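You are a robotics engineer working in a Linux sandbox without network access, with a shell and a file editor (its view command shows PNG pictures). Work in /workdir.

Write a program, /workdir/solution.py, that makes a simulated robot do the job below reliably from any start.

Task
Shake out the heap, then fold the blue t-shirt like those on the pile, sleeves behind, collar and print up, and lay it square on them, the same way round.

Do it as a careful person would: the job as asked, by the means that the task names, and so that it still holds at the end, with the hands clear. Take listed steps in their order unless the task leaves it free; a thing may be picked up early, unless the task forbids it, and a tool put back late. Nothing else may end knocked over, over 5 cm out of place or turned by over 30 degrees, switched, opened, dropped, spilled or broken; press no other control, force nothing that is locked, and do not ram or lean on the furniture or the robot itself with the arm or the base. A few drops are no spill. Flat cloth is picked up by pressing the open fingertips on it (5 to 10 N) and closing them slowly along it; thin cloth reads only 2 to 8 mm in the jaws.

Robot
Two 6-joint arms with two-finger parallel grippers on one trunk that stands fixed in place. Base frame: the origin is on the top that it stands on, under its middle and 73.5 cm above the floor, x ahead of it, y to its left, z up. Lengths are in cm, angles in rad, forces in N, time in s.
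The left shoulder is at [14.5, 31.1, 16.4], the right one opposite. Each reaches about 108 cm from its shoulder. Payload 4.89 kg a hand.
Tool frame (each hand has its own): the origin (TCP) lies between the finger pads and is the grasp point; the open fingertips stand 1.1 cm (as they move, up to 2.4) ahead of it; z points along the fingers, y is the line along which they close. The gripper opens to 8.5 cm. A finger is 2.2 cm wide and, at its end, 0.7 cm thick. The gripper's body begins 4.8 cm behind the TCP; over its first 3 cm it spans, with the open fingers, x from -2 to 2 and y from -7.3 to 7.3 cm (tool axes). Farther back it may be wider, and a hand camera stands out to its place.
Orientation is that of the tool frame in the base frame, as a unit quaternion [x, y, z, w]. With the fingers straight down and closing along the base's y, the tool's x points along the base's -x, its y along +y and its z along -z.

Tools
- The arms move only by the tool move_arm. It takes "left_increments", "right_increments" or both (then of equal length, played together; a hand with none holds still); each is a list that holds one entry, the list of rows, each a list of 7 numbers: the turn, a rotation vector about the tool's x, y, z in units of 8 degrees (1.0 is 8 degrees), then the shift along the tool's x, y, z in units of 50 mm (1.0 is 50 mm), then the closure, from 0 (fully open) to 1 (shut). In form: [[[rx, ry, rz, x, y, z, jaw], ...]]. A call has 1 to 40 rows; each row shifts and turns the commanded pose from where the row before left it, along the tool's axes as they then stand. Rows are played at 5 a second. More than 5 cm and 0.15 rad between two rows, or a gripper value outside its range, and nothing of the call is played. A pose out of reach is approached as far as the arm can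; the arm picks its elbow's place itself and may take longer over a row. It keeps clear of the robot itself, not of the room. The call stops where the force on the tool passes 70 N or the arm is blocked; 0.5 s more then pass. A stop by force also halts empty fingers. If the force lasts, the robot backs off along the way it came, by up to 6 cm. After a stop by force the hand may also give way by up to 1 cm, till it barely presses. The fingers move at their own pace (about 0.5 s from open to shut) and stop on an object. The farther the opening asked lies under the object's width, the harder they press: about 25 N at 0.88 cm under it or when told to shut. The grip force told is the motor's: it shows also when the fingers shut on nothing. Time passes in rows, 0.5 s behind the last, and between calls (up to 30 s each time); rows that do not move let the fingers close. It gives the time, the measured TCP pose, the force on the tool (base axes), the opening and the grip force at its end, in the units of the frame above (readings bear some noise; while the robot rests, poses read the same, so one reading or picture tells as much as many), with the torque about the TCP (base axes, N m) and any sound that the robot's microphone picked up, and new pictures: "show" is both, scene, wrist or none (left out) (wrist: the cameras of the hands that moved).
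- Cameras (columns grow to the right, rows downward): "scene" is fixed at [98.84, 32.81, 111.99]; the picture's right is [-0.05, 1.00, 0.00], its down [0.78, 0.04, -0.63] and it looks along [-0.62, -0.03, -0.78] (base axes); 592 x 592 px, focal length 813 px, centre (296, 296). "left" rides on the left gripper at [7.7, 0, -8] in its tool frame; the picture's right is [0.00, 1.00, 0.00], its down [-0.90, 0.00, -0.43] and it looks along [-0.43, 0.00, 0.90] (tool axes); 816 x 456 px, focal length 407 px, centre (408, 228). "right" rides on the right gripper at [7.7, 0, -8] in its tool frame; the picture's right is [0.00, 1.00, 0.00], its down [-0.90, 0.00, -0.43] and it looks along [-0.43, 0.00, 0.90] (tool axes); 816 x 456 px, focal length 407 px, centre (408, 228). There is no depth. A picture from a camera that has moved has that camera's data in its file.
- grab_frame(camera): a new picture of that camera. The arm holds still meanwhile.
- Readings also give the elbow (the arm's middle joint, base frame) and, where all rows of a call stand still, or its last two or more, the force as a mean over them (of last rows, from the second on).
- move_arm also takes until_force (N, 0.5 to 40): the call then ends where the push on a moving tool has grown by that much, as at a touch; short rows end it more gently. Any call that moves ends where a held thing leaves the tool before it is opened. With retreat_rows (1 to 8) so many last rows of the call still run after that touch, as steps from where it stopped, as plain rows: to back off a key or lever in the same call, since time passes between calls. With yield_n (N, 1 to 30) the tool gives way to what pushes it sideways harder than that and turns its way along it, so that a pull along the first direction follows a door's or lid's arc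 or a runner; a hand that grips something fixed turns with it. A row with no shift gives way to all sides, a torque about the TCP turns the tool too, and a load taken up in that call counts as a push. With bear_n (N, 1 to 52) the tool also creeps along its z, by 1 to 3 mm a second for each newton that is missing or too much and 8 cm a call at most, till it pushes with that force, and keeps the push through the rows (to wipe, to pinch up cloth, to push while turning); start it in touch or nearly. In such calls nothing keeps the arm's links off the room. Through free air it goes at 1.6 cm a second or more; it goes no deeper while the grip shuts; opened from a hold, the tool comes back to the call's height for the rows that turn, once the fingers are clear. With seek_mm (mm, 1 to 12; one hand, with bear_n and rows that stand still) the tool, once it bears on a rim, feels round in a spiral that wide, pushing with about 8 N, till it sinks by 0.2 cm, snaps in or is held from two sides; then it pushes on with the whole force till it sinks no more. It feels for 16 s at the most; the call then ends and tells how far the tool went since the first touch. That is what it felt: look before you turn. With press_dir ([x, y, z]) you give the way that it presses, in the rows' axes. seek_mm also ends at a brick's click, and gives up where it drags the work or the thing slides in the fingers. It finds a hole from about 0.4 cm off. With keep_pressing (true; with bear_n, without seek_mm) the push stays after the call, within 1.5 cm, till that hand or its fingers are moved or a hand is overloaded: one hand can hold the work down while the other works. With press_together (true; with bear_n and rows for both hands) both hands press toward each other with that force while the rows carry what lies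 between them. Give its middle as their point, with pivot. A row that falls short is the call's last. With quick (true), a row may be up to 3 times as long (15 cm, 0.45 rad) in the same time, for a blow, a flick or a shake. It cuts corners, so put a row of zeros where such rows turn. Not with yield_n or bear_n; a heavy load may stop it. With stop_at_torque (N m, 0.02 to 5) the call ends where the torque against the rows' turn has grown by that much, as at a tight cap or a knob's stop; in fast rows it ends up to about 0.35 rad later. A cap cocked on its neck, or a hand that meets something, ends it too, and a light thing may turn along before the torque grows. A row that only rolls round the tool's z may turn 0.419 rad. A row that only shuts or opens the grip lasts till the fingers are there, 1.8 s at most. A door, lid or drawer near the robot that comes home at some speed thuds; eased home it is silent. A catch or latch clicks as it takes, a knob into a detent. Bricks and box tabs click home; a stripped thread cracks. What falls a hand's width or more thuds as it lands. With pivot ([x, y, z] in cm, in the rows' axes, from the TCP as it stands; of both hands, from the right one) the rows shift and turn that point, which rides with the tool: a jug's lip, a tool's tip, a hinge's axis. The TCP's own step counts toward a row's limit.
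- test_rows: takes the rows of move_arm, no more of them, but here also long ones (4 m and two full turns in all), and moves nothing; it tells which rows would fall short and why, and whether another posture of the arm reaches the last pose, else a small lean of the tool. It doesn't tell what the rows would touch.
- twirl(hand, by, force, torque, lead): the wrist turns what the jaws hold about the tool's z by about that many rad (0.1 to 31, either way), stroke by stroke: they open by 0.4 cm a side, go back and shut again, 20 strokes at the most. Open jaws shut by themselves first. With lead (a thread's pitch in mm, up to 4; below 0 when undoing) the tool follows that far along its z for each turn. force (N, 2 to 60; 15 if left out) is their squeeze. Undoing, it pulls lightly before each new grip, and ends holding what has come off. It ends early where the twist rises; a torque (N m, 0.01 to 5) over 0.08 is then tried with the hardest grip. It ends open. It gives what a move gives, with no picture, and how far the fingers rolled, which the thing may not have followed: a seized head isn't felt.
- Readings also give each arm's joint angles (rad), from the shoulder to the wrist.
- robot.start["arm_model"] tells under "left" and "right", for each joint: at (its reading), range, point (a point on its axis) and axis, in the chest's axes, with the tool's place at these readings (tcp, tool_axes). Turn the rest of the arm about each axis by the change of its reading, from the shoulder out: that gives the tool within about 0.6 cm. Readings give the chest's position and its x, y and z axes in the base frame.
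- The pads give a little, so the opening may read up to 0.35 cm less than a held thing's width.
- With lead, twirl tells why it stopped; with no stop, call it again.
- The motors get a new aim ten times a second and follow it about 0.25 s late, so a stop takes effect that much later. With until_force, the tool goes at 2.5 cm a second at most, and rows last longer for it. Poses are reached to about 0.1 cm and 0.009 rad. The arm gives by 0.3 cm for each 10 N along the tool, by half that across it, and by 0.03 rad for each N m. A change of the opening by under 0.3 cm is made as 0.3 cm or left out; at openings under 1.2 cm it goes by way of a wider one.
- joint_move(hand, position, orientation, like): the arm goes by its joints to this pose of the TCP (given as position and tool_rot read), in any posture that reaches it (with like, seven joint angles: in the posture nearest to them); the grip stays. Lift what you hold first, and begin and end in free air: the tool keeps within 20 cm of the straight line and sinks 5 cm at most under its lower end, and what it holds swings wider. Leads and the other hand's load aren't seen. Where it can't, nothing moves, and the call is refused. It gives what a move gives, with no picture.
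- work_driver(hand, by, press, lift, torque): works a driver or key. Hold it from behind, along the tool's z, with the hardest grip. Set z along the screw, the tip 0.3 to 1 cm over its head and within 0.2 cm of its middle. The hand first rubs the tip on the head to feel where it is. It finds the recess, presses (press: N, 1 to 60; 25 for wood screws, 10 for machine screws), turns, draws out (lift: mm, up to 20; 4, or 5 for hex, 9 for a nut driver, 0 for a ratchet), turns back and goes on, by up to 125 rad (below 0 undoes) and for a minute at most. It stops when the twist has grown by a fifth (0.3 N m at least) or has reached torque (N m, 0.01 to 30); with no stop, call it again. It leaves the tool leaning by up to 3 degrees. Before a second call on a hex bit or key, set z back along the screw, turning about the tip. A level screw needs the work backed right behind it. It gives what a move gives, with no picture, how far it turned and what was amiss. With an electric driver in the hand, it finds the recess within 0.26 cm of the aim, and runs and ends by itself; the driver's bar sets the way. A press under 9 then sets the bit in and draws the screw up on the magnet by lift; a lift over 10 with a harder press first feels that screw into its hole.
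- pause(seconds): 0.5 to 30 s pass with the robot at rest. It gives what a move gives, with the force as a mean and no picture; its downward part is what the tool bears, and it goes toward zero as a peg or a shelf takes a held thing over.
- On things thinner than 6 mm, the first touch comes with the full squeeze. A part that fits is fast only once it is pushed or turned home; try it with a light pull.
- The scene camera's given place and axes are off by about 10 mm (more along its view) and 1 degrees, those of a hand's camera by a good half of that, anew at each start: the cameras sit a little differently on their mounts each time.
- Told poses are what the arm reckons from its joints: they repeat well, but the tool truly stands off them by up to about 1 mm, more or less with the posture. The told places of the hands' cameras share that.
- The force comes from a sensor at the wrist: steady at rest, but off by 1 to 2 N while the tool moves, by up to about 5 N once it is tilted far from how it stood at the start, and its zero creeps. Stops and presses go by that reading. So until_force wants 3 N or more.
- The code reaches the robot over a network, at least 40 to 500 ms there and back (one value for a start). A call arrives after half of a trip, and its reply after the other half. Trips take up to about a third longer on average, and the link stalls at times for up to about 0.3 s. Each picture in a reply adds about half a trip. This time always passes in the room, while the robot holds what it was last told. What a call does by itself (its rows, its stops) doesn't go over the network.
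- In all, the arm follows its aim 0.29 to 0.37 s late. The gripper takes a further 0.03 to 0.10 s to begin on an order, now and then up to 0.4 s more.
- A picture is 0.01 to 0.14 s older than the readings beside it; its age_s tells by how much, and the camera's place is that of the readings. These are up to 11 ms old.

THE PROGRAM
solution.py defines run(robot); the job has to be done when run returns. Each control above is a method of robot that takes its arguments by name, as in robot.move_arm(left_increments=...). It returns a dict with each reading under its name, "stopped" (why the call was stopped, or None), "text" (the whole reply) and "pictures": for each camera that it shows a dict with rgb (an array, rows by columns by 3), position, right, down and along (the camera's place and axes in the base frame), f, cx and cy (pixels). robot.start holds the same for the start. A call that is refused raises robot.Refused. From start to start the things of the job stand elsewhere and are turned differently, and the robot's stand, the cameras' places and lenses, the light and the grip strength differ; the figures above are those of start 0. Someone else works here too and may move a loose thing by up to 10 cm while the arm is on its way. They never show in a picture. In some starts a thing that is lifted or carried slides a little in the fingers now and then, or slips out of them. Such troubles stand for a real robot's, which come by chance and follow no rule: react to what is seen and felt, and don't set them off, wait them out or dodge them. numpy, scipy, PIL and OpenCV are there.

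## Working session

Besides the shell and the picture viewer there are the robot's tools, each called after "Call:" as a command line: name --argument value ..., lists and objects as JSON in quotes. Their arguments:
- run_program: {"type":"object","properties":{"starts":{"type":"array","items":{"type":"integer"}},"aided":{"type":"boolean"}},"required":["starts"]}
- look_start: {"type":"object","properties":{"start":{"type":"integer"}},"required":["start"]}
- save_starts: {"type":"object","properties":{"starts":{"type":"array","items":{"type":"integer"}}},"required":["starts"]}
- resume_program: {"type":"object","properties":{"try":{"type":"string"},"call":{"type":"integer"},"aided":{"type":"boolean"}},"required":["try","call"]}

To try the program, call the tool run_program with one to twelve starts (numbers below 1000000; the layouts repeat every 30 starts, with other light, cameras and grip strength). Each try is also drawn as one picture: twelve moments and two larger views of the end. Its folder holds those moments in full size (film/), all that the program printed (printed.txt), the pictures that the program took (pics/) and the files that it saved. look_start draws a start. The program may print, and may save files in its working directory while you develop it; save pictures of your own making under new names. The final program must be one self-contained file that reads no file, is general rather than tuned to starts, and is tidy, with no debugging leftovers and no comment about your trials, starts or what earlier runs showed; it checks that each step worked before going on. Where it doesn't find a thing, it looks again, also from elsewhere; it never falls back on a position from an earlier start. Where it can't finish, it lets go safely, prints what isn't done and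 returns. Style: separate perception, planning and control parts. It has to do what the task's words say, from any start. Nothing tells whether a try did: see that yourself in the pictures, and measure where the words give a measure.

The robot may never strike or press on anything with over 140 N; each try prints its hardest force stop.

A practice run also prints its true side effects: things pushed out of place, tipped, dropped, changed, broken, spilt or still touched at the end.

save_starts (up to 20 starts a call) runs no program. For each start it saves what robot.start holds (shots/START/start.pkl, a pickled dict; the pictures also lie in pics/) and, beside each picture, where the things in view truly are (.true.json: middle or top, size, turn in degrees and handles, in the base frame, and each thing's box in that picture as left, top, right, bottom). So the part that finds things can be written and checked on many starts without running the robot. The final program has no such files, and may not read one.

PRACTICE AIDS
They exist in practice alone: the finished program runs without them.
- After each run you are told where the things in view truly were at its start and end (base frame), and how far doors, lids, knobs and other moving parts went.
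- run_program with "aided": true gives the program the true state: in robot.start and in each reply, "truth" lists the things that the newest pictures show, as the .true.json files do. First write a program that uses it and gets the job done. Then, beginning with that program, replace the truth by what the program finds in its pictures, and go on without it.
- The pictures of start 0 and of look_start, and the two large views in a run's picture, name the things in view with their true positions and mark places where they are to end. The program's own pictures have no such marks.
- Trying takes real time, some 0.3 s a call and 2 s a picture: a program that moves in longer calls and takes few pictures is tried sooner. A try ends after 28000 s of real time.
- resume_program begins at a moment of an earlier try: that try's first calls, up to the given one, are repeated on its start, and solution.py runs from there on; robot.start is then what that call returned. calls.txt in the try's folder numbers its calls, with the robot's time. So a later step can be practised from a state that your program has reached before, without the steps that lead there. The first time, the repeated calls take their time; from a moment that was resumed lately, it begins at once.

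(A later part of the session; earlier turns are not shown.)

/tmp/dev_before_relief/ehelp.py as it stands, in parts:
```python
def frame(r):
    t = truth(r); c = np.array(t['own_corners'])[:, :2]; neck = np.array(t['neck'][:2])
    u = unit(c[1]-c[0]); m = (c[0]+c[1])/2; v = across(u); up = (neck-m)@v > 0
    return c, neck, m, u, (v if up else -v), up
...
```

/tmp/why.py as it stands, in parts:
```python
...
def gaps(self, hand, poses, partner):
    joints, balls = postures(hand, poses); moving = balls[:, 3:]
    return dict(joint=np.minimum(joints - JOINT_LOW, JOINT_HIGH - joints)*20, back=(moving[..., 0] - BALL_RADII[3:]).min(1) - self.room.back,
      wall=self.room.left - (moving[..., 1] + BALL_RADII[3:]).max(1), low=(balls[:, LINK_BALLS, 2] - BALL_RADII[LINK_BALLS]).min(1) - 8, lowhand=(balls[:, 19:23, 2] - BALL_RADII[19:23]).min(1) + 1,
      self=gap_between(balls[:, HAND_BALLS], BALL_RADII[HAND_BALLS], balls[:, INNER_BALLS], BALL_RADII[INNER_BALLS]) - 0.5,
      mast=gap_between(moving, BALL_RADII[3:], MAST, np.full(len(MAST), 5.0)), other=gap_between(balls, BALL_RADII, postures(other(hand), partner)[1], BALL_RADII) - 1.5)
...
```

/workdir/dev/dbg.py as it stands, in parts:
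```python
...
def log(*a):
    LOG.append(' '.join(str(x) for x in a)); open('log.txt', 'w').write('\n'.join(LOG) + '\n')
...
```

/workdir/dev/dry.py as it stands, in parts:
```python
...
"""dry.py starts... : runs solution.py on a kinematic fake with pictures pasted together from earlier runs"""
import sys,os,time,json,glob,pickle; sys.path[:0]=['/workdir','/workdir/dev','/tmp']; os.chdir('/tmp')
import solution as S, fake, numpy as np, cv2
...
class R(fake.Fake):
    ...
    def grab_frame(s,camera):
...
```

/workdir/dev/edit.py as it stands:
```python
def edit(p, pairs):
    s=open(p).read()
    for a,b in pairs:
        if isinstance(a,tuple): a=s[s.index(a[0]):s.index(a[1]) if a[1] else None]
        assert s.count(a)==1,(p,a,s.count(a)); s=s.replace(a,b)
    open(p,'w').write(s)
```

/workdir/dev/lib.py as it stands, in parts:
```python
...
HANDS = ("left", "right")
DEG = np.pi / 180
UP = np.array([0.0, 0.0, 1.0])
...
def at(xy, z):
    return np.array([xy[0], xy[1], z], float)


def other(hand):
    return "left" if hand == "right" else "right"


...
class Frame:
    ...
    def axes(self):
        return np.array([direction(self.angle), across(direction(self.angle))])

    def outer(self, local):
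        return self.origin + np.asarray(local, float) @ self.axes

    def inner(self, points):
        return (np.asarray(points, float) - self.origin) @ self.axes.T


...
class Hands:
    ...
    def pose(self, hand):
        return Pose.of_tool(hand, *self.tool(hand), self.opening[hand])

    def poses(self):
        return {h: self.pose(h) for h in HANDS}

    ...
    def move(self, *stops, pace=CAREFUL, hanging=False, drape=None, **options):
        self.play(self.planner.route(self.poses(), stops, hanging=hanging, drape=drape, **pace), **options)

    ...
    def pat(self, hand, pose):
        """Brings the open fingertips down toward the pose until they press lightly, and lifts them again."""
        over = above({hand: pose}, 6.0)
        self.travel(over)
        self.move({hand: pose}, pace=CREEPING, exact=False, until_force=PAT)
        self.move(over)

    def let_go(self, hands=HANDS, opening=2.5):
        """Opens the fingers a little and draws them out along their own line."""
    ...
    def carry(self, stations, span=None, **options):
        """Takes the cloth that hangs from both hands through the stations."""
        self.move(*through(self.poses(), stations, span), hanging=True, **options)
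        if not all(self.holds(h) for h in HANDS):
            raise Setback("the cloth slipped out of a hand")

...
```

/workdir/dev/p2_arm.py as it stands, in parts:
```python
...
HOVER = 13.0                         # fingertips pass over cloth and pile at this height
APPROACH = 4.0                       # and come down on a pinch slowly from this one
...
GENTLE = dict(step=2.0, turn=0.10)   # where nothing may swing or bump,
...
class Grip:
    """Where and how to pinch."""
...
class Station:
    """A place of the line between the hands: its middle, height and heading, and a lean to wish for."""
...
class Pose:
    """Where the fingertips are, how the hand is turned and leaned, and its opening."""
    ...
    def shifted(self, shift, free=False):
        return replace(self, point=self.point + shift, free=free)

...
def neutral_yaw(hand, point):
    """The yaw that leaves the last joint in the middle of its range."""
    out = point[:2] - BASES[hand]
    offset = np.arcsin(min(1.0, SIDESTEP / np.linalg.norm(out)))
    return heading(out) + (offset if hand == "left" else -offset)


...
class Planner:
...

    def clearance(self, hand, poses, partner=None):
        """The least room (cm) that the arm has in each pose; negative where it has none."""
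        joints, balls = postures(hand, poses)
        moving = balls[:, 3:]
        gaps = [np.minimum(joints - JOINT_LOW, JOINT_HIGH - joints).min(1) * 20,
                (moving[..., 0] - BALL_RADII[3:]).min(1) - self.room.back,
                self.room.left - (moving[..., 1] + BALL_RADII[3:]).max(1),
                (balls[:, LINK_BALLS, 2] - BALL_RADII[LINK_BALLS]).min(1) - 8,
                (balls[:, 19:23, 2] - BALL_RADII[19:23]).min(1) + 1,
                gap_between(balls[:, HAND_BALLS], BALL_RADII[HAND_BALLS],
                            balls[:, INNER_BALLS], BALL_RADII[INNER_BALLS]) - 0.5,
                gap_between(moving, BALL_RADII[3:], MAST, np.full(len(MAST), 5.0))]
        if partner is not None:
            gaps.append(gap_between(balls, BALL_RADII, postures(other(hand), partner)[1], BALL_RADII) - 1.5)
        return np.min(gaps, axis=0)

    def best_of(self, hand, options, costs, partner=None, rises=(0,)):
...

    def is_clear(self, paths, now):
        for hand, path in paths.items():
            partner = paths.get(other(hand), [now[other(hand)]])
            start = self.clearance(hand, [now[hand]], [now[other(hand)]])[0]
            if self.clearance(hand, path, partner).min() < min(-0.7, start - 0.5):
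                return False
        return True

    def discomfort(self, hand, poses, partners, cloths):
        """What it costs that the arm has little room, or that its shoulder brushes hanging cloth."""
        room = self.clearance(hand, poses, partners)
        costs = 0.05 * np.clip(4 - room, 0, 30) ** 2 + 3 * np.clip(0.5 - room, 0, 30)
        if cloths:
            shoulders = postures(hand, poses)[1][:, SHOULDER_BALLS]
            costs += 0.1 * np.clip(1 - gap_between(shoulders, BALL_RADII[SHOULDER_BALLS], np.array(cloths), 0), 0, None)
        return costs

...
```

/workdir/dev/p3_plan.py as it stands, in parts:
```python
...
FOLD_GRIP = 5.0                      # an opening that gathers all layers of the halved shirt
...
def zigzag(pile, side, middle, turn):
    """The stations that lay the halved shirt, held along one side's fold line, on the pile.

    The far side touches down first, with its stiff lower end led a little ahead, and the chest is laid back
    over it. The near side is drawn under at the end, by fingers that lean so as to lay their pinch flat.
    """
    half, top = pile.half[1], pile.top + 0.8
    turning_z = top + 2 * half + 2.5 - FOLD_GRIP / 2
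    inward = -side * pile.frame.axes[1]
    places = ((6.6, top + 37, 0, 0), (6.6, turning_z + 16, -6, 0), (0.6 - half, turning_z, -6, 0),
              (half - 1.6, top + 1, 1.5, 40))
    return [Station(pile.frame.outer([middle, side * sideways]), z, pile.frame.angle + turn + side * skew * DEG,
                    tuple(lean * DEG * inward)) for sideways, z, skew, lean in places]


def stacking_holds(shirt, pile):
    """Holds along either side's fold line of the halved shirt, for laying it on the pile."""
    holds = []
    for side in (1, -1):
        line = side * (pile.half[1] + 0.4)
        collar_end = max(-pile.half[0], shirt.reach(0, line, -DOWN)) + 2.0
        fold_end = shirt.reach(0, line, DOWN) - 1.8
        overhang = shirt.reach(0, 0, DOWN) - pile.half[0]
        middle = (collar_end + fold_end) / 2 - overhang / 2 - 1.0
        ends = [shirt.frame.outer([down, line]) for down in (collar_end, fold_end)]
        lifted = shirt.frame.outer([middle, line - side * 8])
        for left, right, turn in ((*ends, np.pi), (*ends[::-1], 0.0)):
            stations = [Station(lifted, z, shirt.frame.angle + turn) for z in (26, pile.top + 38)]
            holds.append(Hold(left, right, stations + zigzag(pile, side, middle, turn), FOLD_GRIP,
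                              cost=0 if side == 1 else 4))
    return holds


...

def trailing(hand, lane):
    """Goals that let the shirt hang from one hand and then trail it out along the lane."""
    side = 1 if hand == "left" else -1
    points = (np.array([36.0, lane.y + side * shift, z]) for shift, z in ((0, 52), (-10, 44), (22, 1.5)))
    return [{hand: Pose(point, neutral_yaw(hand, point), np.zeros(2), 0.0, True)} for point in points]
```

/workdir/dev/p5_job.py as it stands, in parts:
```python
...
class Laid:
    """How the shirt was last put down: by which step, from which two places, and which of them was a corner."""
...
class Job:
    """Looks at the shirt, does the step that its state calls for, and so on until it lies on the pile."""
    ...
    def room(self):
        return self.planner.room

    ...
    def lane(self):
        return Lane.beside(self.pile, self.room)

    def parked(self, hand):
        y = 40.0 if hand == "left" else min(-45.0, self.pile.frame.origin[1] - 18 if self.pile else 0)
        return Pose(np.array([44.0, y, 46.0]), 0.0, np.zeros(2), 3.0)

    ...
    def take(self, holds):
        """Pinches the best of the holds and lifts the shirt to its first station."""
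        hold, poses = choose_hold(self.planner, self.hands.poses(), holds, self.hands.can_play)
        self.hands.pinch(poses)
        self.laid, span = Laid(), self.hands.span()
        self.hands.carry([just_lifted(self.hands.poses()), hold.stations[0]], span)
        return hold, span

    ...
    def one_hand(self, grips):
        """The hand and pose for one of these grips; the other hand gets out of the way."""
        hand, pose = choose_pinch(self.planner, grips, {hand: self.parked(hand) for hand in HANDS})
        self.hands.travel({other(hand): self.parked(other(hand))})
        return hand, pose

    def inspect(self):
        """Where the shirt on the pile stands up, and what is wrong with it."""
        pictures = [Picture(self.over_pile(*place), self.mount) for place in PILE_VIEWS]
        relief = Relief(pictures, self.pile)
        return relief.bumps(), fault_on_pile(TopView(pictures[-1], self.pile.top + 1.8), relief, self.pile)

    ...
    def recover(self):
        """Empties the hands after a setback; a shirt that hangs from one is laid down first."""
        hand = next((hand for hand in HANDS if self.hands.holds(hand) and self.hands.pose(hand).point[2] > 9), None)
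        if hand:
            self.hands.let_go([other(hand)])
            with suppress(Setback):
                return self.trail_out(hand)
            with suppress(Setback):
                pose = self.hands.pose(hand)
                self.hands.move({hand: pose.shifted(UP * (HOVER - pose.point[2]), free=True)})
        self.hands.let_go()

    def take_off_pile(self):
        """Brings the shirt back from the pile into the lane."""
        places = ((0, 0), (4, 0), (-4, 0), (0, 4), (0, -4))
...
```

```bash
cd /workdir/dev; cp -r /workdir/dev /tmp/dev_023; cat > /tmp/e1.py <<'E'
import sys; sys.path.insert(0,'/workdir/dev')
from edit import edit
edit('/workdir/dev/p2_arm.py',[
('''    def clearance(self, hand, poses, partner=None):
        """The least room (cm) that the arm has in each pose; negative where it has none."""
''','''    def gaps(self, hand, poses, partner=None):
        """The room (cm) that the arm has in each pose: to its joints' ends, the walls, the table and the robot."""
'''),
('''        return np.min(gaps, axis=0)
''','''        return np.array(gaps)

    def clearance(self, hand, poses, partner=None):
        return self.gaps(hand, poses, partner).min(0)
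'''),
(('    def is_clear','    def discomfort'),'''    def is_clear(self, paths, now):
        """Whether the paths keep all gaps open, or at least no tighter than they are now."""
        for hand, path in paths.items():
            partner = paths.get(other(hand), [now[other(hand)]])
            least = np.minimum(-0.7, self.gaps(hand, [now[hand]], [now[other(hand)]]) - 0.5)
            if (self.gaps(hand, path, partner) < least).any():
                return False
        return True

'''),
])
edit('/workdir/dev/p3_plan.py',[
('''    places = ((6.6, top + 37, 0, 0), (6.6, turning_z + 16, -6, 0), (0.6 - half, turning_z, -6, 0),
              (half - 1.6, top + 1, 1.5, 40))''','''    places = ((5.6, top + 37, 0, 0), (5.6, turning_z + 16, -8, 0), (-0.4 - half, turning_z, -8, 0),
              (half - 1.6, top + 1, 1.5, 40))'''),
('top + 2 * half + 2.5 - FOLD_GRIP / 2','top + 2 * half + 2.1 - FOLD_GRIP / 2'),
('line = side * (pile.half[1] + 0.4)','line = side * pile.half[1]'),
(('def trailing',None),'''def trailing(hand, lane):
    """Goals that let the shirt hang from one hand and then trail it out along the lane."""
    y = lane.y if hand == "left" else lane.y - 9
    points = (np.array(point) for point in ((36.0, y, 52), (22.0, y, 42), (lane.front - 3, y, 1.5)))
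    return [{hand: Pose(point, neutral_yaw(hand, point), np.zeros(2), 0.0, True)} for point in points]
'''),
])
edit('/workdir/dev/p5_job.py',[
('''        y = 40.0 if hand == "left" else min(-45.0, self.pile.frame.origin[1] - 18 if self.pile else 0)
''','''        beyond_pile = self.pile.frame.origin[1] - 18 if self.pile else 0
        y = min(40.0, self.room.left - 25) if hand == "left" else min(-45.0, beyond_pile)
'''),
('''                self.hands.move({hand: pose.shifted(UP * (HOVER - pose.point[2]), free=True)})
        self.hands.let_go()
''','''                self.hands.move({hand: pose.shifted(UP * (HOVER - pose.point[2]), free=True)})
        busy = [hand for hand, pose in self.hands.poses().items() if pose.opening == 0 or pose.point[2] < APPROACH]
        if busy:
            self.hands.let_go(busy)
'''),
])
E
python3 /tmp/e1.py; cat > x6.py <<'E'


VARIANTS = ['V0', 'V1', 'V2', 'arc', 'deep', 'over', 'drag']
def measure(job, tag, side):
    r = job.robot.grab_frame(camera='scene'); F = job.pile.frame
    t = [x for x in r.get('truth') or [] if x['name'] == 'blue t-shirt']
    if not t: r = job.robot.grab_frame(camera='left'); t = [x for x in r.get('truth') or [] if x['name'] == 'blue t-shirt']
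    if not t: return log('LAY', tag, 'unseen')
    q = lambda k: (F.inner(np.array(t[0][k])[..., :2])*[1, side]).round(1).tolist()
    log('LAY', tag, dict(top=t[0]['top_z'], corners=q('corners'), own=q('own_corners'), neck=q('neck'), centre=q('centre')))
def fold_onto_pile(self, shirt):
    hold, span = self.take(stacking_holds(shirt, self.pile)); S = hold.stations; H = self.hands; F = self.pile.frame
    side = np.sign(F.inner(S[5].middle)[1]); span += 1; mid = F.inner(S[5].middle)[0]; base = S[2].angle
    top = self.pile.top+0.8; tz = S[4].z; dx = self.pile.half[1]-9.2
    def st(x, z, skew=0, lean=0): return Station(F.outer([mid, side*(x+np.sign(x)*dx)]), z, base+side*skew*DEG, tuple(-lean*DEG*side*F.axes[1]))
    end = st(7.6, top+1, 1.5, 40)
    def plain(x, skew): return [st(x+15.2, tz+16, skew), st(x, tz, skew)]
    V = dict(V0=(plain(-9.6, -8), [end]), V1=(plain(-11.1, -4), [end]), V2=(plain(-12.6, -4), [end]),
             arc=(plain(-9.6, -8), [st(-3, top+17.5, -6, 5), st(2.9, top+13.5, -3, 15), st(6.8, top+7.5, 0, 28), end]),
             deep=([st(5.6, tz+16, -8), st(-13.6, tz-4, -8)], [end]),
             over=(plain(-9.6, -8), [st(10.4, top+3, 1.5, 30), st(7.6, top+3, 1.5, 40), end]),
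             drag=([st(14, top+35, -4), st(14, top+25, -4), st(-9.6, tz, -4)], [end]))
    k = int(abs(self.mount[0])*1e5) % 7
    order = VARIANTS[k:]+VARIANTS[:k]
    H.carry(S[1:3], span, rest=10)
    for n, name in enumerate(order):
        out, back = V[name]
        try:
            H.carry(out, span, rest=2, pace=GENTLE, drape=F.axes[1])
            H.carry(back, span, pace=GENTLE); measure(self, f'{n} {name}', side)
        except NoWay as e: log('LAY', n, name, 'NOWAY', e)
        if n < len(order)-1:
            H.carry([st(1, top+9), st(-2, top+28), S[2]], span, rest=8, pace=dict(step=3.5, turn=0.12))
    self.laid = Laid('stacked', np.array([H.pose(h).point[:2] for h in HANDS])); H.let_go(); measure(self, '7 released', side)
Job.fold_onto_pile = fold_onto_pile
def smooth_down(job):
    job.inspect(); pile = job.pile; side = np.sign(pile.frame.inner(job.laid.ends.mean(0))[1])
    for inside in (3, 0.8):
        for down in (5.5, -2.5):
            with suppress(Setback):
                job.hands.pat(*job.one_hand([Grip(at(pile.frame.outer([down, -side*(pile.half[1]-inside)]), pile.top), pile.frame.angle+np.pi/2, 30*DEG, 6.5)]))
    job.inspect(); measure(job, '8 patted', side)
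Job.smooth_down = smooth_down
MOST_STEPS = 9
E
bash build.sh dbg.py x6.py; cd /workdir; timeout 560 python3 dev/dry.py 0 13 20 27 8 5 2>&1 | tail -20; grep LAY /tmp/log.txt
```

```text
0 298 16 shirt shaken out | shirt turned | shirt laid flat | shirt halved | shirt stacked
13 264 18 shirt shaken out | shirt laid flat | shirt halved | shirt stacked
20 294 16 shirt shaken out | shirt turned | shirt laid flat | shirt halved | shirt stacked
27 261 18 shirt shaken out | shirt laid flat | shirt halved | shirt stacked
8 267 17 shirt shaken out | shirt laid flat | shirt halved | shirt stacked
5 292 20 shirt shaken out | shirt turned | shirt laid flat | shirt halved | shirt stacked
LAY 0 drag unseen
LAY 1 V0 unseen
LAY 2 V1 unseen
LAY 3 V2 unseen
LAY 4 arc unseen
LAY 5 deep unseen
LAY 6 over unseen
LAY 7 released unseen
LAY 8 patted unseen
```

Call:
run_program --starts '[55,58,59,32,37,40,44,34,39,41,50,57]' --aided true

```text
start 55: the program ran to its end; ended at 344 s after 140 calls; force stops 0; side effects: none; picture: runs/024_start55/film.png
truly, at the start (base frame, cm): blue t-shirt middle [22.7, 24.9, 3.0], its own corners (two of the hem, then the upper outer ends) [[23.5, 17.8, 0.2], [22.9, 23.3, 0.1], [32.9, 28.5, 0.1], [15.2, 18.9, 0.1]], the middle of its top edge [25.4, 33.5, 0.4], 20% lying open; folded blue t-shirt middle [33.3, -12.9, 3.7], turned 105.0 degrees; folded blue t-shirt middle [32.4, -14.1, 1.6], turned 103.0 degrees; small grey board middle [32.9, -13.5, 0.3], turned 104.0 degrees
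truly, at the end (base frame, cm): blue t-shirt middle [33.2, -13.6, 6.0], its own corners (two of the hem, then the upper outer ends) [[24.7, -14.8, 4.9], [24.5, -14.0, 5.4], [32.7, -18.1, 6.5], [29.0, -11.2, 4.9]], the middle of its top edge [22.3, -15.6, 4.7], 29% lying open; folded blue t-shirt middle [33.2, -12.9, 3.7], turned 106.0 degrees; folded blue t-shirt middle [32.3, -14.1, 1.6], turned 103.0 degrees; small grey board middle [32.9, -13.5, 0.3], turned 104.0 degrees
shirt shaken out
shirt turned
shirt laid flat
shirt halved
shirt stacked

start 58: the program ran to its end; ended at 346 s after 141 calls; force stops 0; side effects: none; picture: runs/024_start58/film.png
truly, at the start (base frame, cm): blue t-shirt middle [25.3, 23.1, 3.0], its own corners (two of the hem, then the upper outer ends) [[24.5, 30.2, 0.2], [25.1, 24.7, 0.1], [15.1, 19.5, 0.1], [32.8, 29.1, 0.1]], the middle of its top edge [22.6, 14.5, 0.4], 20% lying open; folded blue t-shirt middle [33.5, -7.7, 3.7], turned 74.0 degrees; folded blue t-shirt middle [32.5, -7.8, 1.6], turned 72.0 degrees; small grey board middle [32.8, -8.0, 0.3], turned 73.0 degrees
truly, at the end (base frame, cm): blue t-shirt middle [33.5, -5.9, 6.0], its own corners (two of the hem, then the upper outer ends) [[24.1, -5.4, 4.9], [27.1, -1.0, 4.9], [31.3, -8.0, 6.3], [31.2, -2.9, 4.9]], the middle of its top edge [22.2, -1.2, 5.6], 30% lying open; folded blue t-shirt middle [33.4, -7.7, 3.7], turned 75.0 degrees; folded blue t-shirt middle [32.4, -7.7, 1.6], turned 72.0 degrees; small grey board middle [32.8, -8.0, 0.3], turned 73.0 degrees
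shirt shaken out
shirt turned
shirt laid flat
shirt halved
shirt stacked

start 59: the program ran to its end; ended at 338 s after 140 calls; force stops 0; side effects: none; picture: runs/024_start59/film.png
truly, at the start (base frame, cm): blue t-shirt middle [25.3, 23.1, 3.0], its own corners (two of the hem, then the upper outer ends) [[24.5, 30.2, 0.2], [25.1, 24.7, 0.1], [15.1, 19.5, 0.1], [32.8, 29.1, 0.1]], the middle of its top edge [22.6, 14.5, 0.4], 20% lying open; folded blue t-shirt middle [32.0, -23.2, 3.7], turned 78.0 degrees; folded blue t-shirt middle [31.0, -23.0, 1.6], turned 76.0 degrees; small grey board middle [31.4, -23.5, 0.3], turned 77.0 degrees
truly, at the end (base frame, cm): blue t-shirt middle [31.8, -24.9, 5.6], its own corners (two of the hem, then the upper outer ends) [[25.3, -23.1, 4.9], [23.4, -18.6, 4.9], [29.1, -28.0, 5.8], [28.9, -23.7, 5.1]], the middle of its top edge [20.7, -20.7, 4.7], 31% lying open; folded blue t-shirt middle [31.8, -23.6, 3.7], turned 78.0 degrees; folded blue t-shirt middle [30.8, -23.2, 1.6], turned 75.0 degrees; small grey board middle [31.4, -23.5, 0.3], turned 77.0 degrees
shirt shaken out
shirt turned
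shirt laid flat
shirt halved
shirt stacked

start 32: the program ran to its end; ended at 400 s after 165 calls; force stops 0; side effects: none; picture: runs/024_start32/film.png
truly, at the start (base frame, cm): blue t-shirt middle [22.7, 24.9, 3.0], its own corners (two of the hem, then the upper outer ends) [[23.5, 17.8, 0.2], [22.9, 23.3, 0.1], [32.9, 28.5, 0.1], [15.2, 18.9, 0.1]], the middle of its top edge [25.4, 33.5, 0.4], 20% lying open; folded blue t-shirt middle [28.5, -9.3, 3.7], turned 81.0 degrees; folded blue t-shirt middle [27.5, -9.0, 1.6], turned 78.0 degrees; small grey board middle [27.9, -9.6, 0.3], turned 80.0 degrees
truly, at the end (base frame, cm): blue t-shirt middle [39.2, 32.5, 0.8], its own corners (two of the hem, then the upper outer ends) [[25.7, 43.0, 2.1], [45.2, 40.5, 1.5], [51.5, 13.0, 0.1], [31.5, 50.4, 0.3]], the middle of its top edge [52.5, 37.5, 0.9], 56% lying open; folded blue t-shirt middle [28.5, -9.3, 3.7], turned 81.0 degrees; folded blue t-shirt middle [27.5, -9.0, 1.6], turned 78.0 degrees; small grey board middle [27.9, -9.6, 0.3], turned 80.0 degrees
shirt shaken out
setback: the left hand fell short (stopped in row 12 (left hand): the held thing left the tool; the commanded pose is now the measured one)
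setback: a pinch came up empty
setback: the left hand fell short (None)
shirt shaken out
shirt shaken out
setback: the cloth slipped out of a hand
shirt shaken out
shirt shaken out
Not done: the shirt is not folded on the pile

start 37: the program ran to its end; ended at 328 s after 142 calls; force stops 0; side effects: none; picture: runs/024_start37/film.png
truly, at the start (base frame, cm): blue t-shirt middle [22.7, 24.9, 3.0], its own corners (two of the hem, then the upper outer ends) [[23.5, 17.8, 0.2], [22.9, 23.3, 0.1], [32.9, 28.5, 0.1], [15.2, 18.9, 0.1]], the middle of its top edge [25.4, 33.5, 0.4], 20% lying open; folded blue t-shirt middle [31.6, -25.7, 3.7], turned 76.0 degrees; folded blue t-shirt middle [30.7, -25.7, 1.6], turned 73.0 degrees; small grey board middle [31.0, -26.0, 0.3], turned 75.0 degrees
truly, at the end (base frame, cm): blue t-shirt middle [31.6, -26.1, 5.8], its own corners (two of the hem, then the upper outer ends) [[22.7, -23.8, 4.9], [23.1, -22.0, 4.9], [29.5, -30.4, 6.2], [29.9, -22.4, 4.9]], the middle of its top edge [21.1, -22.4, 5.4], 29% lying open; folded blue t-shirt middle [31.6, -25.6, 3.7], turned 77.0 degrees; folded blue t-shirt middle [30.6, -25.6, 1.6], turned 74.0 degrees; small grey board middle [31.0, -26.0, 0.3], turned 75.0 degrees
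shirt shaken out
shirt turned
shirt laid flat
shirt halved
shirt stacked

start 40: the program ran to its end; ended at 362 s after 140 calls; force stops 0; side effects: none; picture: runs/024_start40/film.png
truly, at the start (base frame, cm): blue t-shirt middle [22.7, 24.9, 3.0], its own corners (two of the hem, then the upper outer ends) [[23.5, 17.8, 0.2], [22.9, 23.3, 0.1], [32.9, 28.5, 0.1], [15.2, 18.9, 0.1]], the middle of its top edge [25.4, 33.5, 0.4], 20% lying open; folded blue t-shirt middle [31.9, -12.0, 3.7], turned 89.0 degrees; folded blue t-shirt middle [30.9, -12.2, 1.6], turned 86.0 degrees; small grey board middle [31.4, -12.4, 0.3], turned 87.0 degrees
truly, at the end (base frame, cm): blue t-shirt middle [32.0, -13.2, 5.7], its own corners (two of the hem, then the upper outer ends) [[24.0, -14.0, 4.9], [22.6, -9.7, 4.9], [31.0, -15.9, 6.3], [27.4, -11.7, 4.9]], the middle of its top edge [20.4, -10.5, 5.1], 31% lying open; folded blue t-shirt middle [31.8, -11.9, 3.7], turned 90.0 degrees; folded blue t-shirt middle [30.8, -12.2, 1.6], turned 87.0 degrees; small grey board middle [31.4, -12.4, 0.3], turned 87.0 degrees
shirt shaken out
shirt turned
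shirt laid flat
shirt halved
shirt stacked

start 44: the program ran to its end; ended at 312 s after 143 calls; force stops 0; side effects: none; picture: runs/024_start44/film.png
truly, at the start (base frame, cm): blue t-shirt middle [22.7, 24.9, 3.0], its own corners (two of the hem, then the upper outer ends) [[23.5, 17.8, 0.2], [22.9, 23.3, 0.1], [32.9, 28.5, 0.1], [15.2, 18.9, 0.1]], the middle of its top edge [25.4, 33.5, 0.4], 20% lying open; folded blue t-shirt middle [30.4, -22.5, 3.7], turned 100.0 degrees
truly, at the end (base frame, cm): blue t-shirt middle [39.6, 11.2, -0.6], its own corners (two of the hem, then the upper outer ends) [[54.3, -3.4, -9.8], [55.1, 25.8, -9.4], [29.2, 34.4, 1.2], [28.2, -8.8, 0.2]], the middle of its top edge [21.7, 12.2, 0.2], 75% lying open; folded blue t-shirt middle [30.4, -22.5, 3.7], turned 100.0 degrees; folded blue t-shirt middle [29.4, -23.7, 1.6], turned 98.0 degrees; small grey board middle [30.0, -23.1, 0.3], turned 99.0 degrees
shirt shaken out
shirt turned
shirt laid flat
shirt halved
shirt shaken out
shirt shaken out
shirt shaken out
shirt shaken out
shirt laid flat
Not done: the shirt is not folded on the pile

start 34: the program ran to its end; ended at 379 s after 140 calls; force stops 0; side effects: none; picture: runs/024_start34/film.png
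truly, at the start (base frame, cm): blue t-shirt middle [25.3, 23.1, 3.0], its own corners (two of the hem, then the upper outer ends) [[24.5, 30.2, 0.2], [25.1, 24.7, 0.1], [15.1, 19.5, 0.1], [32.8, 29.1, 0.1]], the middle of its top edge [22.6, 14.5, 0.4], 20% lying open; folded blue t-shirt middle [28.8, -14.2, 3.7], turned 105.0 degrees; folded blue t-shirt middle [27.8, -15.4, 1.6], turned 103.0 degrees; small grey board middle [28.4, -14.7, 0.3], turned 104.0 degrees
truly, at the end (base frame, cm): blue t-shirt middle [28.6, -14.8, 5.9], its own corners (two of the hem, then the upper outer ends) [[20.8, -15.2, 4.9], [19.1, -14.9, 5.0], [27.8, -18.5, 5.9], [24.3, -12.2, 4.9]], the middle of its top edge [17.4, -16.8, 4.5], 29% lying open; folded blue t-shirt middle [28.7, -14.1, 3.7], turned 106.0 degrees; folded blue t-shirt middle [27.7, -15.4, 1.6], turned 103.0 degrees; small grey board middle [28.4, -14.7, 0.3], turned 104.0 degrees
shirt shaken out
shirt turned
shirt laid flat
shirt halved
shirt stacked

start 39: the program ran to its end; ended at 322 s after 140 calls; force stops 0; side effects: none; picture: runs/024_start39/film.png
truly, at the start (base frame, cm): blue t-shirt middle [25.3, 23.1, 3.0], its own corners (two of the hem, then the upper outer ends) [[24.5, 30.2, 0.2], [25.1, 24.7, 0.1], [15.1, 19.5, 0.1], [32.8, 29.1, 0.1]], the middle of its top edge [22.6, 14.5, 0.4], 20% lying open; folded blue t-shirt middle [30.2, -15.3, 3.7], turned 110.0 degrees; folded blue t-shirt middle [29.3, -16.2, 1.6], turned 107.0 degrees; small grey board middle [29.8, -15.9, 0.3], turned 109.0 degrees
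truly, at the end (base frame, cm): blue t-shirt middle [30.3, -15.5, 5.9], its own corners (two of the hem, then the upper outer ends) [[22.0, -17.8, 4.9], [20.4, -15.4, 4.9], [30.6, -19.9, 6.4], [24.9, -13.3, 4.9]], the middle of its top edge [19.4, -18.7, 4.8], 29% lying open; folded blue t-shirt middle [30.1, -15.3, 3.7], turned 111.0 degrees; folded blue t-shirt middle [29.2, -16.2, 1.6], turned 108.0 degrees; small grey board middle [29.8, -15.9, 0.3], turned 109.0 degrees
shirt shaken out
shirt turned
shirt laid flat
shirt halved
shirt stacked

start 41: the program ran to its end; ended at 367 s after 142 calls; force stops 0; side effects: none; picture: runs/024_start41/film.png
truly, at the start (base frame, cm): blue t-shirt middle [22.7, 24.9, 3.0], its own corners (two of the hem, then the upper outer ends) [[23.5, 17.8, 0.2], [22.9, 23.3, 0.1], [32.9, 28.5, 0.1], [15.2, 18.9, 0.1]], the middle of its top edge [25.4, 33.5, 0.4], 20% lying open; folded blue t-shirt middle [31.8, -21.8, 3.7], turned 95.0 degrees
truly, at the end (base frame, cm): blue t-shirt middle [31.8, -22.7, 5.9], its own corners (two of the hem, then the upper outer ends) [[24.3, -20.8, 4.9], [22.2, -20.3, 4.9], [30.3, -25.4, 5.8], [28.6, -20.0, 4.9]], the middle of its top edge [20.3, -22.9, 5.0], 30% lying open; folded blue t-shirt middle [31.7, -21.8, 3.7], turned 96.0 degrees; folded blue t-shirt middle [30.5, -22.6, 1.6], turned 93.0 degrees; small grey board middle [31.3, -22.3, 0.3], turned 94.0 degrees
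shirt shaken out
shirt turned
shirt laid flat
shirt halved
shirt stacked

start 50: the program ran to its end; ended at 358 s after 140 calls; force stops 0; side effects: none; picture: runs/024_start50/film.png
truly, at the start (base frame, cm): blue t-shirt middle [30.3, 3.1, 3.0], its own corners (two of the hem, then the upper outer ends) [[29.5, 10.2, 0.2], [30.1, 4.7, 0.1], [20.1, -0.5, 0.1], [37.8, 9.1, 0.1]], the middle of its top edge [27.6, -5.5, 0.4], 20% lying open
truly, at the end (base frame, cm): blue t-shirt middle [36.4, -48.5, 5.3], its own corners (two of the hem, then the upper outer ends) [[32.2, -50.7, 4.9], [27.9, -41.2, 4.9], [33.2, -49.8, 5.0], [36.0, -51.2, 5.1]], the middle of its top edge [24.9, -43.9, 4.9], 33% lying open; folded blue t-shirt middle [34.5, -46.5, 3.7], turned 76.0 degrees; folded blue t-shirt middle [33.6, -46.5, 1.6], turned 73.0 degrees; small grey board middle [33.9, -47.1, 0.3], turned 74.0 degrees
shirt shaken out
shirt turned
shirt laid flat
shirt halved
shirt stacked

start 57: the program ran to its end; ended at 336 s after 126 calls; force stops 0; side effects: none; picture: runs/024_start57/film.png
truly, at the start (base frame, cm): blue t-shirt middle [27.7, 4.9, 3.0], its own corners (two of the hem, then the upper outer ends) [[28.5, -2.2, 0.2], [27.9, 3.3, 0.1], [37.9, 8.5, 0.1], [20.2, -1.1, 0.1]], the middle of its top edge [30.4, 13.5, 0.4], 20% lying open; folded blue t-shirt middle [35.0, -41.3, 3.7], turned 120.0 degrees; folded blue t-shirt middle [34.4, -41.8, 1.6], turned 117.0 degrees
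truly, at the end (base frame, cm): blue t-shirt middle [37.8, -42.1, 5.6], its own corners (two of the hem, then the upper outer ends) [[33.5, -42.2, 4.9], [28.2, -45.0, 4.9], [36.2, -46.7, 5.5], [35.1, -43.0, 4.9]], the middle of its top edge [26.5, -47.4, 4.9], 32% lying open; folded blue t-shirt middle [34.9, -41.3, 3.7], turned 121.0 degrees; folded blue t-shirt middle [34.3, -41.8, 1.6], turned 118.0 degrees; small grey board middle [34.8, -41.9, 0.3], turned 119.0 degrees
shirt shaken out
shirt laid flat
shirt halved
shirt stacked
```

```bash
cd /workdir; cat > /tmp/t13.py <<'E'
import sys,re,glob; import numpy as np
rows={}
for d in sorted(glob.glob(f'/workdir/runs/{sys.argv[1]}_start*')):
    for l in open(d+'/log.txt'):
        if l.startswith('LAY'):
            p=l.split(None,3)
            rows.setdefault(p[2],[]).append((d[-2:],p[1],eval(p[3]) if p[3].startswith('{') else p[3].strip()))
for v,rs in rows.items():
    print(v)
    for k,n,r in rs:
        if isinstance(r,str): print('  ',k,n,r); continue
        c=np.array(r['corners']); far=c[np.argsort(c[:,1])[:2]]; near=c[np.argsort(c[:,1])[2:]]; far=far[np.argsort(far[:,0])]; near=near[np.argsort(near[:,0])]
        o=np.array(r['own'])
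        print('  ',k,n,'top',r['top'],'far',far[:,1],'near',near[:,1],'ends',far[:,0],near[:,0],'hem',o[:2,1],'tips',o[2:,1],'neck',r['neck'])
E
python3 /tmp/t13.py 024
```

```text
V1
   34 0 top 9.1 far [ -8.6 -10.9] near [8.4 8.2] ends [-10.6   6.9] [-11.2  10.2] hem [-0.8  2.9] tips [-3.7  1.1] neck [-11.9, 0.7]
   37 3 top 8.2 far [ -9.1 -10.1] near [7.6 8.4] ends [-12.    9.2] [-11.6  10.8] hem [-3.3  2.2] tips [-5.1  1.4] neck [-11.3, 1.2]
   39 0 top 9.8 far [-10.9  -7.8] near [7.2 8.4] ends [-8.6  8.3] [-11.7  10.8] hem [-2.7  3.4] tips [-4.5  0.8] neck [-11.4, 0.3]
   40 5 top 8.8 far [-8.3 -9.3] near [7.9 8.5] ends [-11.4   8.9] [-11.1  10. ] hem [0.4 2.5] tips [-3.2  2.6] neck [-11.8, 1.5]
   41 3 top 9.1 far [-11. -10.] near [8.5 7.6] ends [-10.6   9.1] [-11.1  10.3] hem [-0.5  2.4] tips [-2.   1.7] neck [-11.8, -0.1]
   50 6 top 8.4 far [-10.9 -12.7] near [ 6.2 10.2] ends [-7.4 12.7] [-12.2   9. ] hem [-4.6  3.8] tips [-3.5 -4.2] neck [-10.5, 0.7]
   55 3 top 8.8 far [-9.  -8.6] near [8.4 8. ] ends [-11.9   8.9] [-11.1  10.7] hem [-2.6  1.9] tips [-4.4  1.4] neck [-11.7, 0.9]
   57 6 top 7.8 far [-11.4 -10.9] near [8.4 8. ] ends [-8.7 11. ] [-10.4   9.9] hem [0.1 0.4] tips [-5.  -1.3] neck [-11.0, -0.6]
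   58 2 top 7.9 far [-10.4 -10.6] near [7.9 8.5] ends [-10.9   8.5] [-11.8  10.4] hem [-4.1  1.8] tips [-4.6  1.4] neck [-12.2, 0.9]
   59 5 top 9.5 far [-10.2  -9.4] near [8.4 8.5] ends [-10.6   9.3] [-11.2   9.6] hem [0.2 2.8] tips [-3.1  1.5] neck [-11.7, 0.4]
V2
   34 1 top 8.8 far [-10.4 -11. ] near [8.2 8.2] ends [-10.5   7.4] [-11.   10.2] hem [-2.4  2.6] tips [-5. -0.] neck [-12.0, 0.8]
   37 4 top 8.0 far [ -9.1 -10.9] near [7.3 8.6] ends [-12.1   9.1] [-11.6  10.6] hem [-3.9  2. ] tips [-5.2 -0.2] neck [-11.2, 0.8]
   39 1 top 8.0 far [-11.2 -10.2] near [7.4 8.2] ends [-10.2   9.4] [-11.8  10.7] hem [-4.7  3.4] tips [-4.7 -1.2] neck [-11.8, 0.9]
   40 6 top 8.3 far [-10.3 -10.4] near [7.8 8.6] ends [-10.8   8.3] [-11.2  10. ] hem [-1.6  2.3] tips [-3.5  0.5] neck [-12.0, 1.7]
   41 4 top 7.8 far [-11.5 -11.7] near [8.5 7.6] ends [-10.2   9. ] [-10.7  10.2] hem [-1.5  2.4] tips [-1.9 -0.4] neck [-11.7, -0.1]
   50 0 top 7.6 far [-10.8 -11.4] near [8.6 9.4] ends [-8.2 12.2] [-10.7  10.5] hem [-5.1  3.9] tips [-3.3 -1.5] neck [-10.7, -0.2]
   55 4 top 7.9 far [-10.1 -10.3] near [8.4 7.8] ends [-11.5   8.6] [-10.9  10.7] hem [-3.8  1.7] tips [-4.6 -0. ] neck [-11.7, 0.8]
   57 0 top 7.8 far [-11.  -10.9] near [6.9 8.3] ends [-9.1 10.3] [-11.5  10.2] hem [-2.1  4.6] tips [-3.6 -2.4] neck [-11.4, -0.8]
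   58 3 top 8.0 far [-10.7 -11.5] near [8.  8.1] ends [-10.6   8.3] [-11.7  10.7] hem [-5.   1.8] tips [-4.9 -0.3] neck [-12.3, 1.0]
   59 6 top 8.1 far [-11.2 -11.8] near [8.5 8.3] ends [-10.4   8.8] [-11.    9.9] hem [-1.   2.8] tips [-5.2 -1. ] neck [-11.8, 0.5]
arc
   34 2 top 9.0 far [-6.9 -9. ] near [9.4 8.5] ends [-11.1   6.5] [-9.6 10.1] hem [1.4 8.2] tips [3.3 3.2] neck [-12.0, 4.8]
   37 5 top 8.3 far [-8.  -9.8] near [7.2 8.7] ends [-10.4   7.7] [-11.5  10.8] hem [0.1 5.4] tips [1.4 3.1] neck [-10.9, 3.7]
   39 2 top 9.7 far [-7.6 -7.2] near [8.2 8.4] ends [-11.5   7.6] [-10.9  10.8] hem [0.5 6.4] tips [3.3 3.6] neck [-11.5, 4.6]
   40 0 top 8.2 far [-8.2 -9. ] near [ 8.2 10.9] ends [-10.7   8.7] [-11.3   8.8] hem [1.6 6.5] tips [3.8 3.2] neck [-11.5, 3.0]
   41 5 top 8.8 far [ -9.2 -10.2] near [8.4 7.5] ends [-10.9   7.7] [-10.6  10.4] hem [2.  4.7] tips [3.4 2.2] neck [-11.8, 1.5]
   50 1 top 8.3 far [ -9.4 -11.5] near [9.2 9. ] ends [-7.9 11.1] [-10.6  10.4] hem [-2.2  7.7] tips [5.2 0.6] neck [-11.1, 2.2]
   55 5 top 8.8 far [-8.3 -8.3] near [8.4 8.6] ends [-11.6   8. ] [-11.   10.6] hem [1.3 6. ] tips [4.4 3. ] neck [-11.5, 3.3]
   57 1 top 9.3 far [-8.7 -8.1] near [ 8.2 10.3] ends [-9.  10.8] [-10.7   9.4] hem [1.4 5.5] tips [1.6 2.5] neck [-11.2, 1.6]
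   58 4 top 8.2 far [-7.3 -9.2] near [8.  9.9] ends [-11.5   7.5] [-11.6   9.6] hem [-0.8  6.5] tips [3.3 3.7] neck [-12.3, 3.8]
   59 0 top 9.2 far [-8.  -6.5] near [ 8.8 10.9] ends [-9.9  9.7] [-10.9   9.7] hem [1.5 6.6] tips [3.6 3.7] neck [-11.5, 2.0]
deep
   34 3 top 10.0 far [-8.8 -9.9] near [7.9 8.4] ends [-10.5   5.6] [-11.3  10.1] hem [0.5 2.6] tips [-4.3  3.2] neck [-11.8, 0.6]
   37 6 top 8.8 far [-7.4 -9.5] near [8.2 8.8] ends [-11.9   8. ] [-10.2  10.6] hem [-0.1  1.7] tips [-5.1  3. ] neck [-11.3, 1.1]
   39 3 top 9.0 far [-9.2 -6.4] near [7.  8.3] ends [-11.1   8.9] [-11.8  10.4] hem [0.8 3.3] tips [-4.3  3.7] neck [-11.6, 0.9]
   40 1 top 8.4 far [-8.2 -8.9] near [8.  8.4] ends [-11.2   9.5] [-11.3  10.1] hem [1.3 2.6] tips [-4.4  3.9] neck [-11.6, 1.2]
   41 6 top 8.8 far [-10.4 -10.1] near [8.7 7.4] ends [-11.1   7.7] [-10.5  10.3] hem [1.7 2.5] tips [-3.4  2.1] neck [-11.9, 0.3]
   50 2 top 7.9 far [-10.3 -11.3] near [8.4 8.7] ends [-8.6 11.8] [-11.1  10. ] hem [-1.5  4.8] tips [-3.6  0.3] neck [-11.2, 0.4]
   55 6 top 9.2 far [-9.  -7.1] near [8.4 7.8] ends [-11.    8.5] [-10.9  10.9] hem [0.8 1.5] tips [-4.5  3. ] neck [-11.6, 1.0]
   57 2 top 9.2 far [ -9.2 -10.3] near [7.4 8.5] ends [-9.8 10.4] [-11.3   9.9] hem [0.4 3.5] tips [-4.9  1.8] neck [-11.1, -0.5]
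   58 5 top 8.1 far [-8.4 -9. ] near [7.8 8.2] ends [-11.6   8. ] [-11.8  10.7] hem [-1.   1.7] tips [-4.6  3.8] neck [-12.4, 1.4]
   59 1 top 9.4 far [-9.3 -7.8] near [8.7 8.4] ends [-10.2   9.3] [-10.8  10.7] hem [0.9 3.5] tips [-5.4  3.5] neck [-11.4, 0.4]
over
   34 4 top 9.5 far [-6.7 -8.5] near [8.4 8.5] ends [-11.2   6.4] [-10.8  10. ] hem [2.  5.5] tips [-0.6  3.3] neck [-12.2, 3.7]
   37 0 top 9.6 far [-3.7 -8.4] near [7.7 9.6] ends [-11.9   7.3] [-11.9   9.9] hem [-1.1  5.7] tips [-1.   2.1] neck [-11.0, 3.7]
   39 4 top 9.4 far [-8.1 -6.3] near [8.1 9.5] ends [-11.    7.7] [-10.8  10. ] hem [1.3 7.9] tips [-0.2  3.5] neck [-11.7, 4.2]
   40 2 top 8.5 far [-7.1 -7.6] near [8.  9.4] ends [-11.5   8.8] [-11.2  10.1] hem [1.8 6. ] tips [-0.1  4.5] neck [-11.9, 4.4]
   41 0 top 9.8 far [-7.7 -6. ] near [8.1 9.5] ends [-9.9  7.8] [-11.1   9.8] hem [2.3 7. ] tips [0.9 3.2] neck [-11.5, 2.5]
   50 3 top 8.3 far [-10.1 -10.4] near [8.5 9.5] ends [-7.5 11.8] [-10.8   9.7] hem [-1.3  8.2] tips [ 0.5 -0.3] neck [-10.9, 2.3]
   55 0 top 9.8 far [-6.2 -6.8] near [8.2 9. ] ends [-11.9   8.2] [-11.3  10. ] hem [0.6 5.9] tips [0.3 1.6] neck [-11.7, 3.7]
   57 3 top 8.4 far [ -8.8 -10.1] near [8.3 8.3] ends [-8.7 10.2] [-10.7  10.1] hem [1.5 4.4] tips [-1.2  1.8] neck [-11.0, 1.7]
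   58 6 top 8.3 far [-7.  -8.8] near [7.8 9.3] ends [-11.8   7.4] [-11.6  10. ] hem [-0.2  4.6] tips [-0.7  4. ] neck [-12.8, 3.3]
   59 2 top 9.5 far [-7.  -7.4] near [8.8 8.4] ends [-11.    8.4] [-10.7  10.4] hem [2.2 6.3] tips [-1.6  4.1] neck [-11.6, 3.6]
drag
   34 5 top 8.7 far [-6.  -5.9] near [7.8 8.5] ends [-12.1   9. ] [-11.    9.9] hem [3.9 2.4] tips [-3.8  9.4] neck [-11.6, 0.8]
   37 1 top 8.5 far [-6.1 -5.8] near [7.6 8.5] ends [-12.2   9.8] [-11.8  10.8] hem [2.2 2.4] tips [-4.2  8.8] neck [-11.0, 0.9]
   39 5 top 8.0 far [-5.7 -6. ] near [7.6 8.3] ends [-12.2  10. ] [-11.1  10.4] hem [4.6 3.6] tips [-3.4 10.1] neck [-11.6, 1.6]
   40 3 top 8.5 far [-5.5 -5.8] near [7.9 8.4] ends [-12.1   9.9] [-11.3  10. ] hem [5.5 2.8] tips [-1.6  9.8] neck [-12.0, 2.3]
   41 1 top 8.7 far [-6.9 -6.3] near [8.2 8. ] ends [-11.8   9.6] [-11.2  10.3] hem [4.  2.9] tips [-1.2  9.9] neck [-11.5, -0.0]
   50 4 top 8.7 far [-8.5 -8.2] near [ 8.8 10.1] ends [-9.2 12.6] [-10.5   8.8] hem [1.4 5.4] tips [-2.2  5.1] neck [-10.6, 0.5]
   55 1 top 8.2 far [-6.6 -6.6] near [7.8 8.1] ends [-11.6   9.6] [-11.6  10.7] hem [3.6 2.6] tips [-3.5  8.9] neck [-11.6, 1.0]
   57 4 top 9.4 far [-7.6 -5.5] near [7.7 8.3] ends [-10.2  11.9] [-11.1   9.9] hem [3.8 2. ] tips [-4.2  8.1] neck [-10.9, -0.2]
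   58 0 top 8.0 far [-6.3 -6.6] near [8.1 8.7] ends [-11.9  10. ] [-11.9  10.4] hem [1.5 2. ] tips [-2.5  9.4] neck [-12.0, 0.5]
   59 3 top 8.9 far [-6.6 -5.9] near [8.7 8. ] ends [-11.8   9.9] [-10.8  10.4] hem [5.1 2.7] tips [-4.9  9.8] neck [-11.7, 0.2]
V0
   34 6 top 8.9 far [-8.8 -7.9] near [7.8 8.6] ends [-10.9   8.7] [-11.    9.9] hem [1.3 2. ] tips [-3.6  3.2] neck [-12.0, 0.8]
   37 2 top 8.5 far [-7.5 -9.5] near [7.5 8.6] ends [-12.6   8.4] [-11.6  10.7] hem [-0.8  2. ] tips [-5.1  3. ] neck [-11.2, 1.0]
   39 6 top 8.1 far [-8.7 -7.3] near [6.9 8.6] ends [-11.3   9.7] [-11.5  10.3] hem [0.8 3.4] tips [-4.1  3.9] neck [-11.5, 1.4]
   40 4 top 9.2 far [-7.5 -8.7] near [7.9 8.5] ends [-11.5   8.7] [-11.2  10. ] hem [2.1 2.6] tips [-3.3  4.1] neck [-11.9, 1.7]
   41 2 top 8.7 far [-10.8  -8.4] near [8.3 7.7] ends [-10.5   9.4] [-11.   10.4] hem [1.2 2.6] tips [-1.9  3. ] neck [-11.6, -0.1]
   50 5 top 8.0 far [-10.  -10.7] near [ 8.9 10. ] ends [-8.1 12.2] [-10.3   8.9] hem [-2.   4.2] tips [-2.9 -0.7] neck [-10.5, 0.7]
   55 2 top 8.7 far [-9.3 -7.3] near [7.8 8.2] ends [-10.7   9.3] [-11.6  10.8] hem [-0.1  1.8] tips [-3.7  3.4] neck [-11.5, 0.6]
   57 5 top 9.7 far [-10.1  -9.6] near [7.7 8.2] ends [-9.5 10.7] [-10.9   9.6] hem [2.6 1.4] tips [-4.2  1.1] neck [-11.1, -0.1]
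   58 1 top 8.0 far [ -8.7 -10.2] near [7.9 8.6] ends [-11.5   8. ] [-11.9  10.5] hem [-2.4  1.7] tips [-2.   3.5] neck [-12.2, 0.8]
   59 4 top 9.6 far [-9.2 -8.1] near [8.7 8.5] ends [-11.    9.4] [-10.7   9.7] hem [2.3 2.8] tips [-3.2  2.9] neck [-11.7, 0.3]
released
   34 7 top 8.4 far [-9.4 -8.6] near [9.2 8.7] ends [-11.    8.4] [-10.7   9.3] hem [1.2 2. ] tips [-3.7  3.2] neck [-12.0, 0.8]
   37 7 top 8.5 far [-9.  -9.7] near [8.4 9.1] ends [-10.5   7.9] [-11.2  10.1] hem [-0.1  1.7] tips [-5.1  2.9] neck [-11.4, 1.0]
   39 7 top 8.2 far [-9.2 -7.8] near [9.4 8.2] ends [-11.4   9.6] [-10.2  10.2] hem [0.8 3.5] tips [-4.2  3.9] neck [-11.5, 1.3]
   40 7 top 7.9 far [-10.6  -9.8] near [9.4 8.9] ends [-10.9   9.1] [-10.5   9.8] hem [-1.6  2.3] tips [-3.7  0.5] neck [-12.0, 1.8]
   41 7 top 8.7 far [-10.5 -10.2] near [8.8 8.4] ends [-11.1   7.6] [-10.6   9.7] hem [1.7 2.5] tips [-3.5  2. ] neck [-11.9, 0.2]
   50 7 top 9.0 far [-10.9 -12.7] near [9.4 9.9] ends [-7.4 12.7] [-9.4  8.6] hem [-4.6  3.6] tips [-3.5 -4.3] neck [-10.3, 0.4]
   55 7 top 9.2 far [-9.3 -7.4] near [9.5 8.7] ends [-11.    8.4] [-10.5  10. ] hem [0.8 1.6] tips [-4.6  3. ] neck [-11.7, 1.0]
   57 7 top 8.0 far [-11.7  -9.5] near [8.1 8.3] ends [-8.8 12.2] [-10.3   9.4] hem [0.1 0.4] tips [-5.1 -1.3] neck [-11.0, -0.7]
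   58 7 top 8.6 far [-7.  -8.8] near [11.1 10.3] ends [-11.8   7.4] [-10.7  10. ] hem [-0.2  4.7] tips [-0.8  4. ] neck [-13.0, 3.4]
   59 7 top 8.0 far [-11.1 -11.9] near [9.2 7.7] ends [-10.7   8.5] [-10.4  10. ] hem [-0.9  3. ] tips [-5.1 -0.9] neck [-12.0, 0.6]
patted
   34 8 top 8.1 far [-9.9 -9.2] near [9.2 8.5] ends [-10.9   8.1] [-10.6   9.5] hem [1.2 2. ] tips [-3.8  3.2] neck [-12.2, 0.6]
   37 8 top 7.8 far [ -9.7 -10. ] near [8.4 9.1] ends [-10.4   7.7] [-11.2  10.1] hem [-0.1  1.8] tips [-5.   2.9] neck [-11.4, 0.9]
   39 8 top 8.0 far [-9.8 -8.2] near [9.3 8.7] ends [-11.2   9.4] [-10.2   9.5] hem [0.7 3.5] tips [-4.3  3.9] neck [-11.6, 0.8]
   40 8 top 7.5 far [-11.1 -10.2] near [9.4 8.8] ends [-10.8   9. ] [-10.5   9.8] hem [-1.9  2.3] tips [-3.8  0.4] neck [-11.9, 1.5]
   41 8 top 7.8 far [-10.7 -10.7] near [8.7 8.2] ends [-11.1   7.1] [-10.6   9.7] hem [1.7 2.4] tips [-3.5  2.1] neck [-11.9, 0.0]
   50 8 top 9.0 far [-10.9 -13.1] near [9.4 9.9] ends [-7.3 12.7] [-9.5  8.6] hem [-4.7  3.5] tips [-3.6 -4.3] neck [-10.4, 0.2]
   55 8 top 8.6 far [-9. -8.] near [9.3 7.8] ends [-11.7   8.1] [-10.5  10.5] hem [0.7 1.6] tips [-4.6  3. ] neck [-11.7, 0.6]
   57 8 top 8.1 far [-11.8  -9.8] near [8.1 8.3] ends [-8.8 12.1] [-10.3   9.3] hem [0.1 0.4] tips [-5.2 -1.4] neck [-10.9, -0.9]
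   58 8 top 8.6 far [-7.5 -9.2] near [11.4 10.2] ends [-11.6   6.9] [-10.7  10. ] hem [-0.3  4.7] tips [-0.9  4. ] neck [-13.0, 3.2]
   59 8 top 7.3 far [-11.4 -12.2] near [9.2 7.7] ends [-10.7   8.3] [-10.4   9.9] hem [-1.  3.] tips [-5.1 -0.9] neck [-11.9, 0.4]
```

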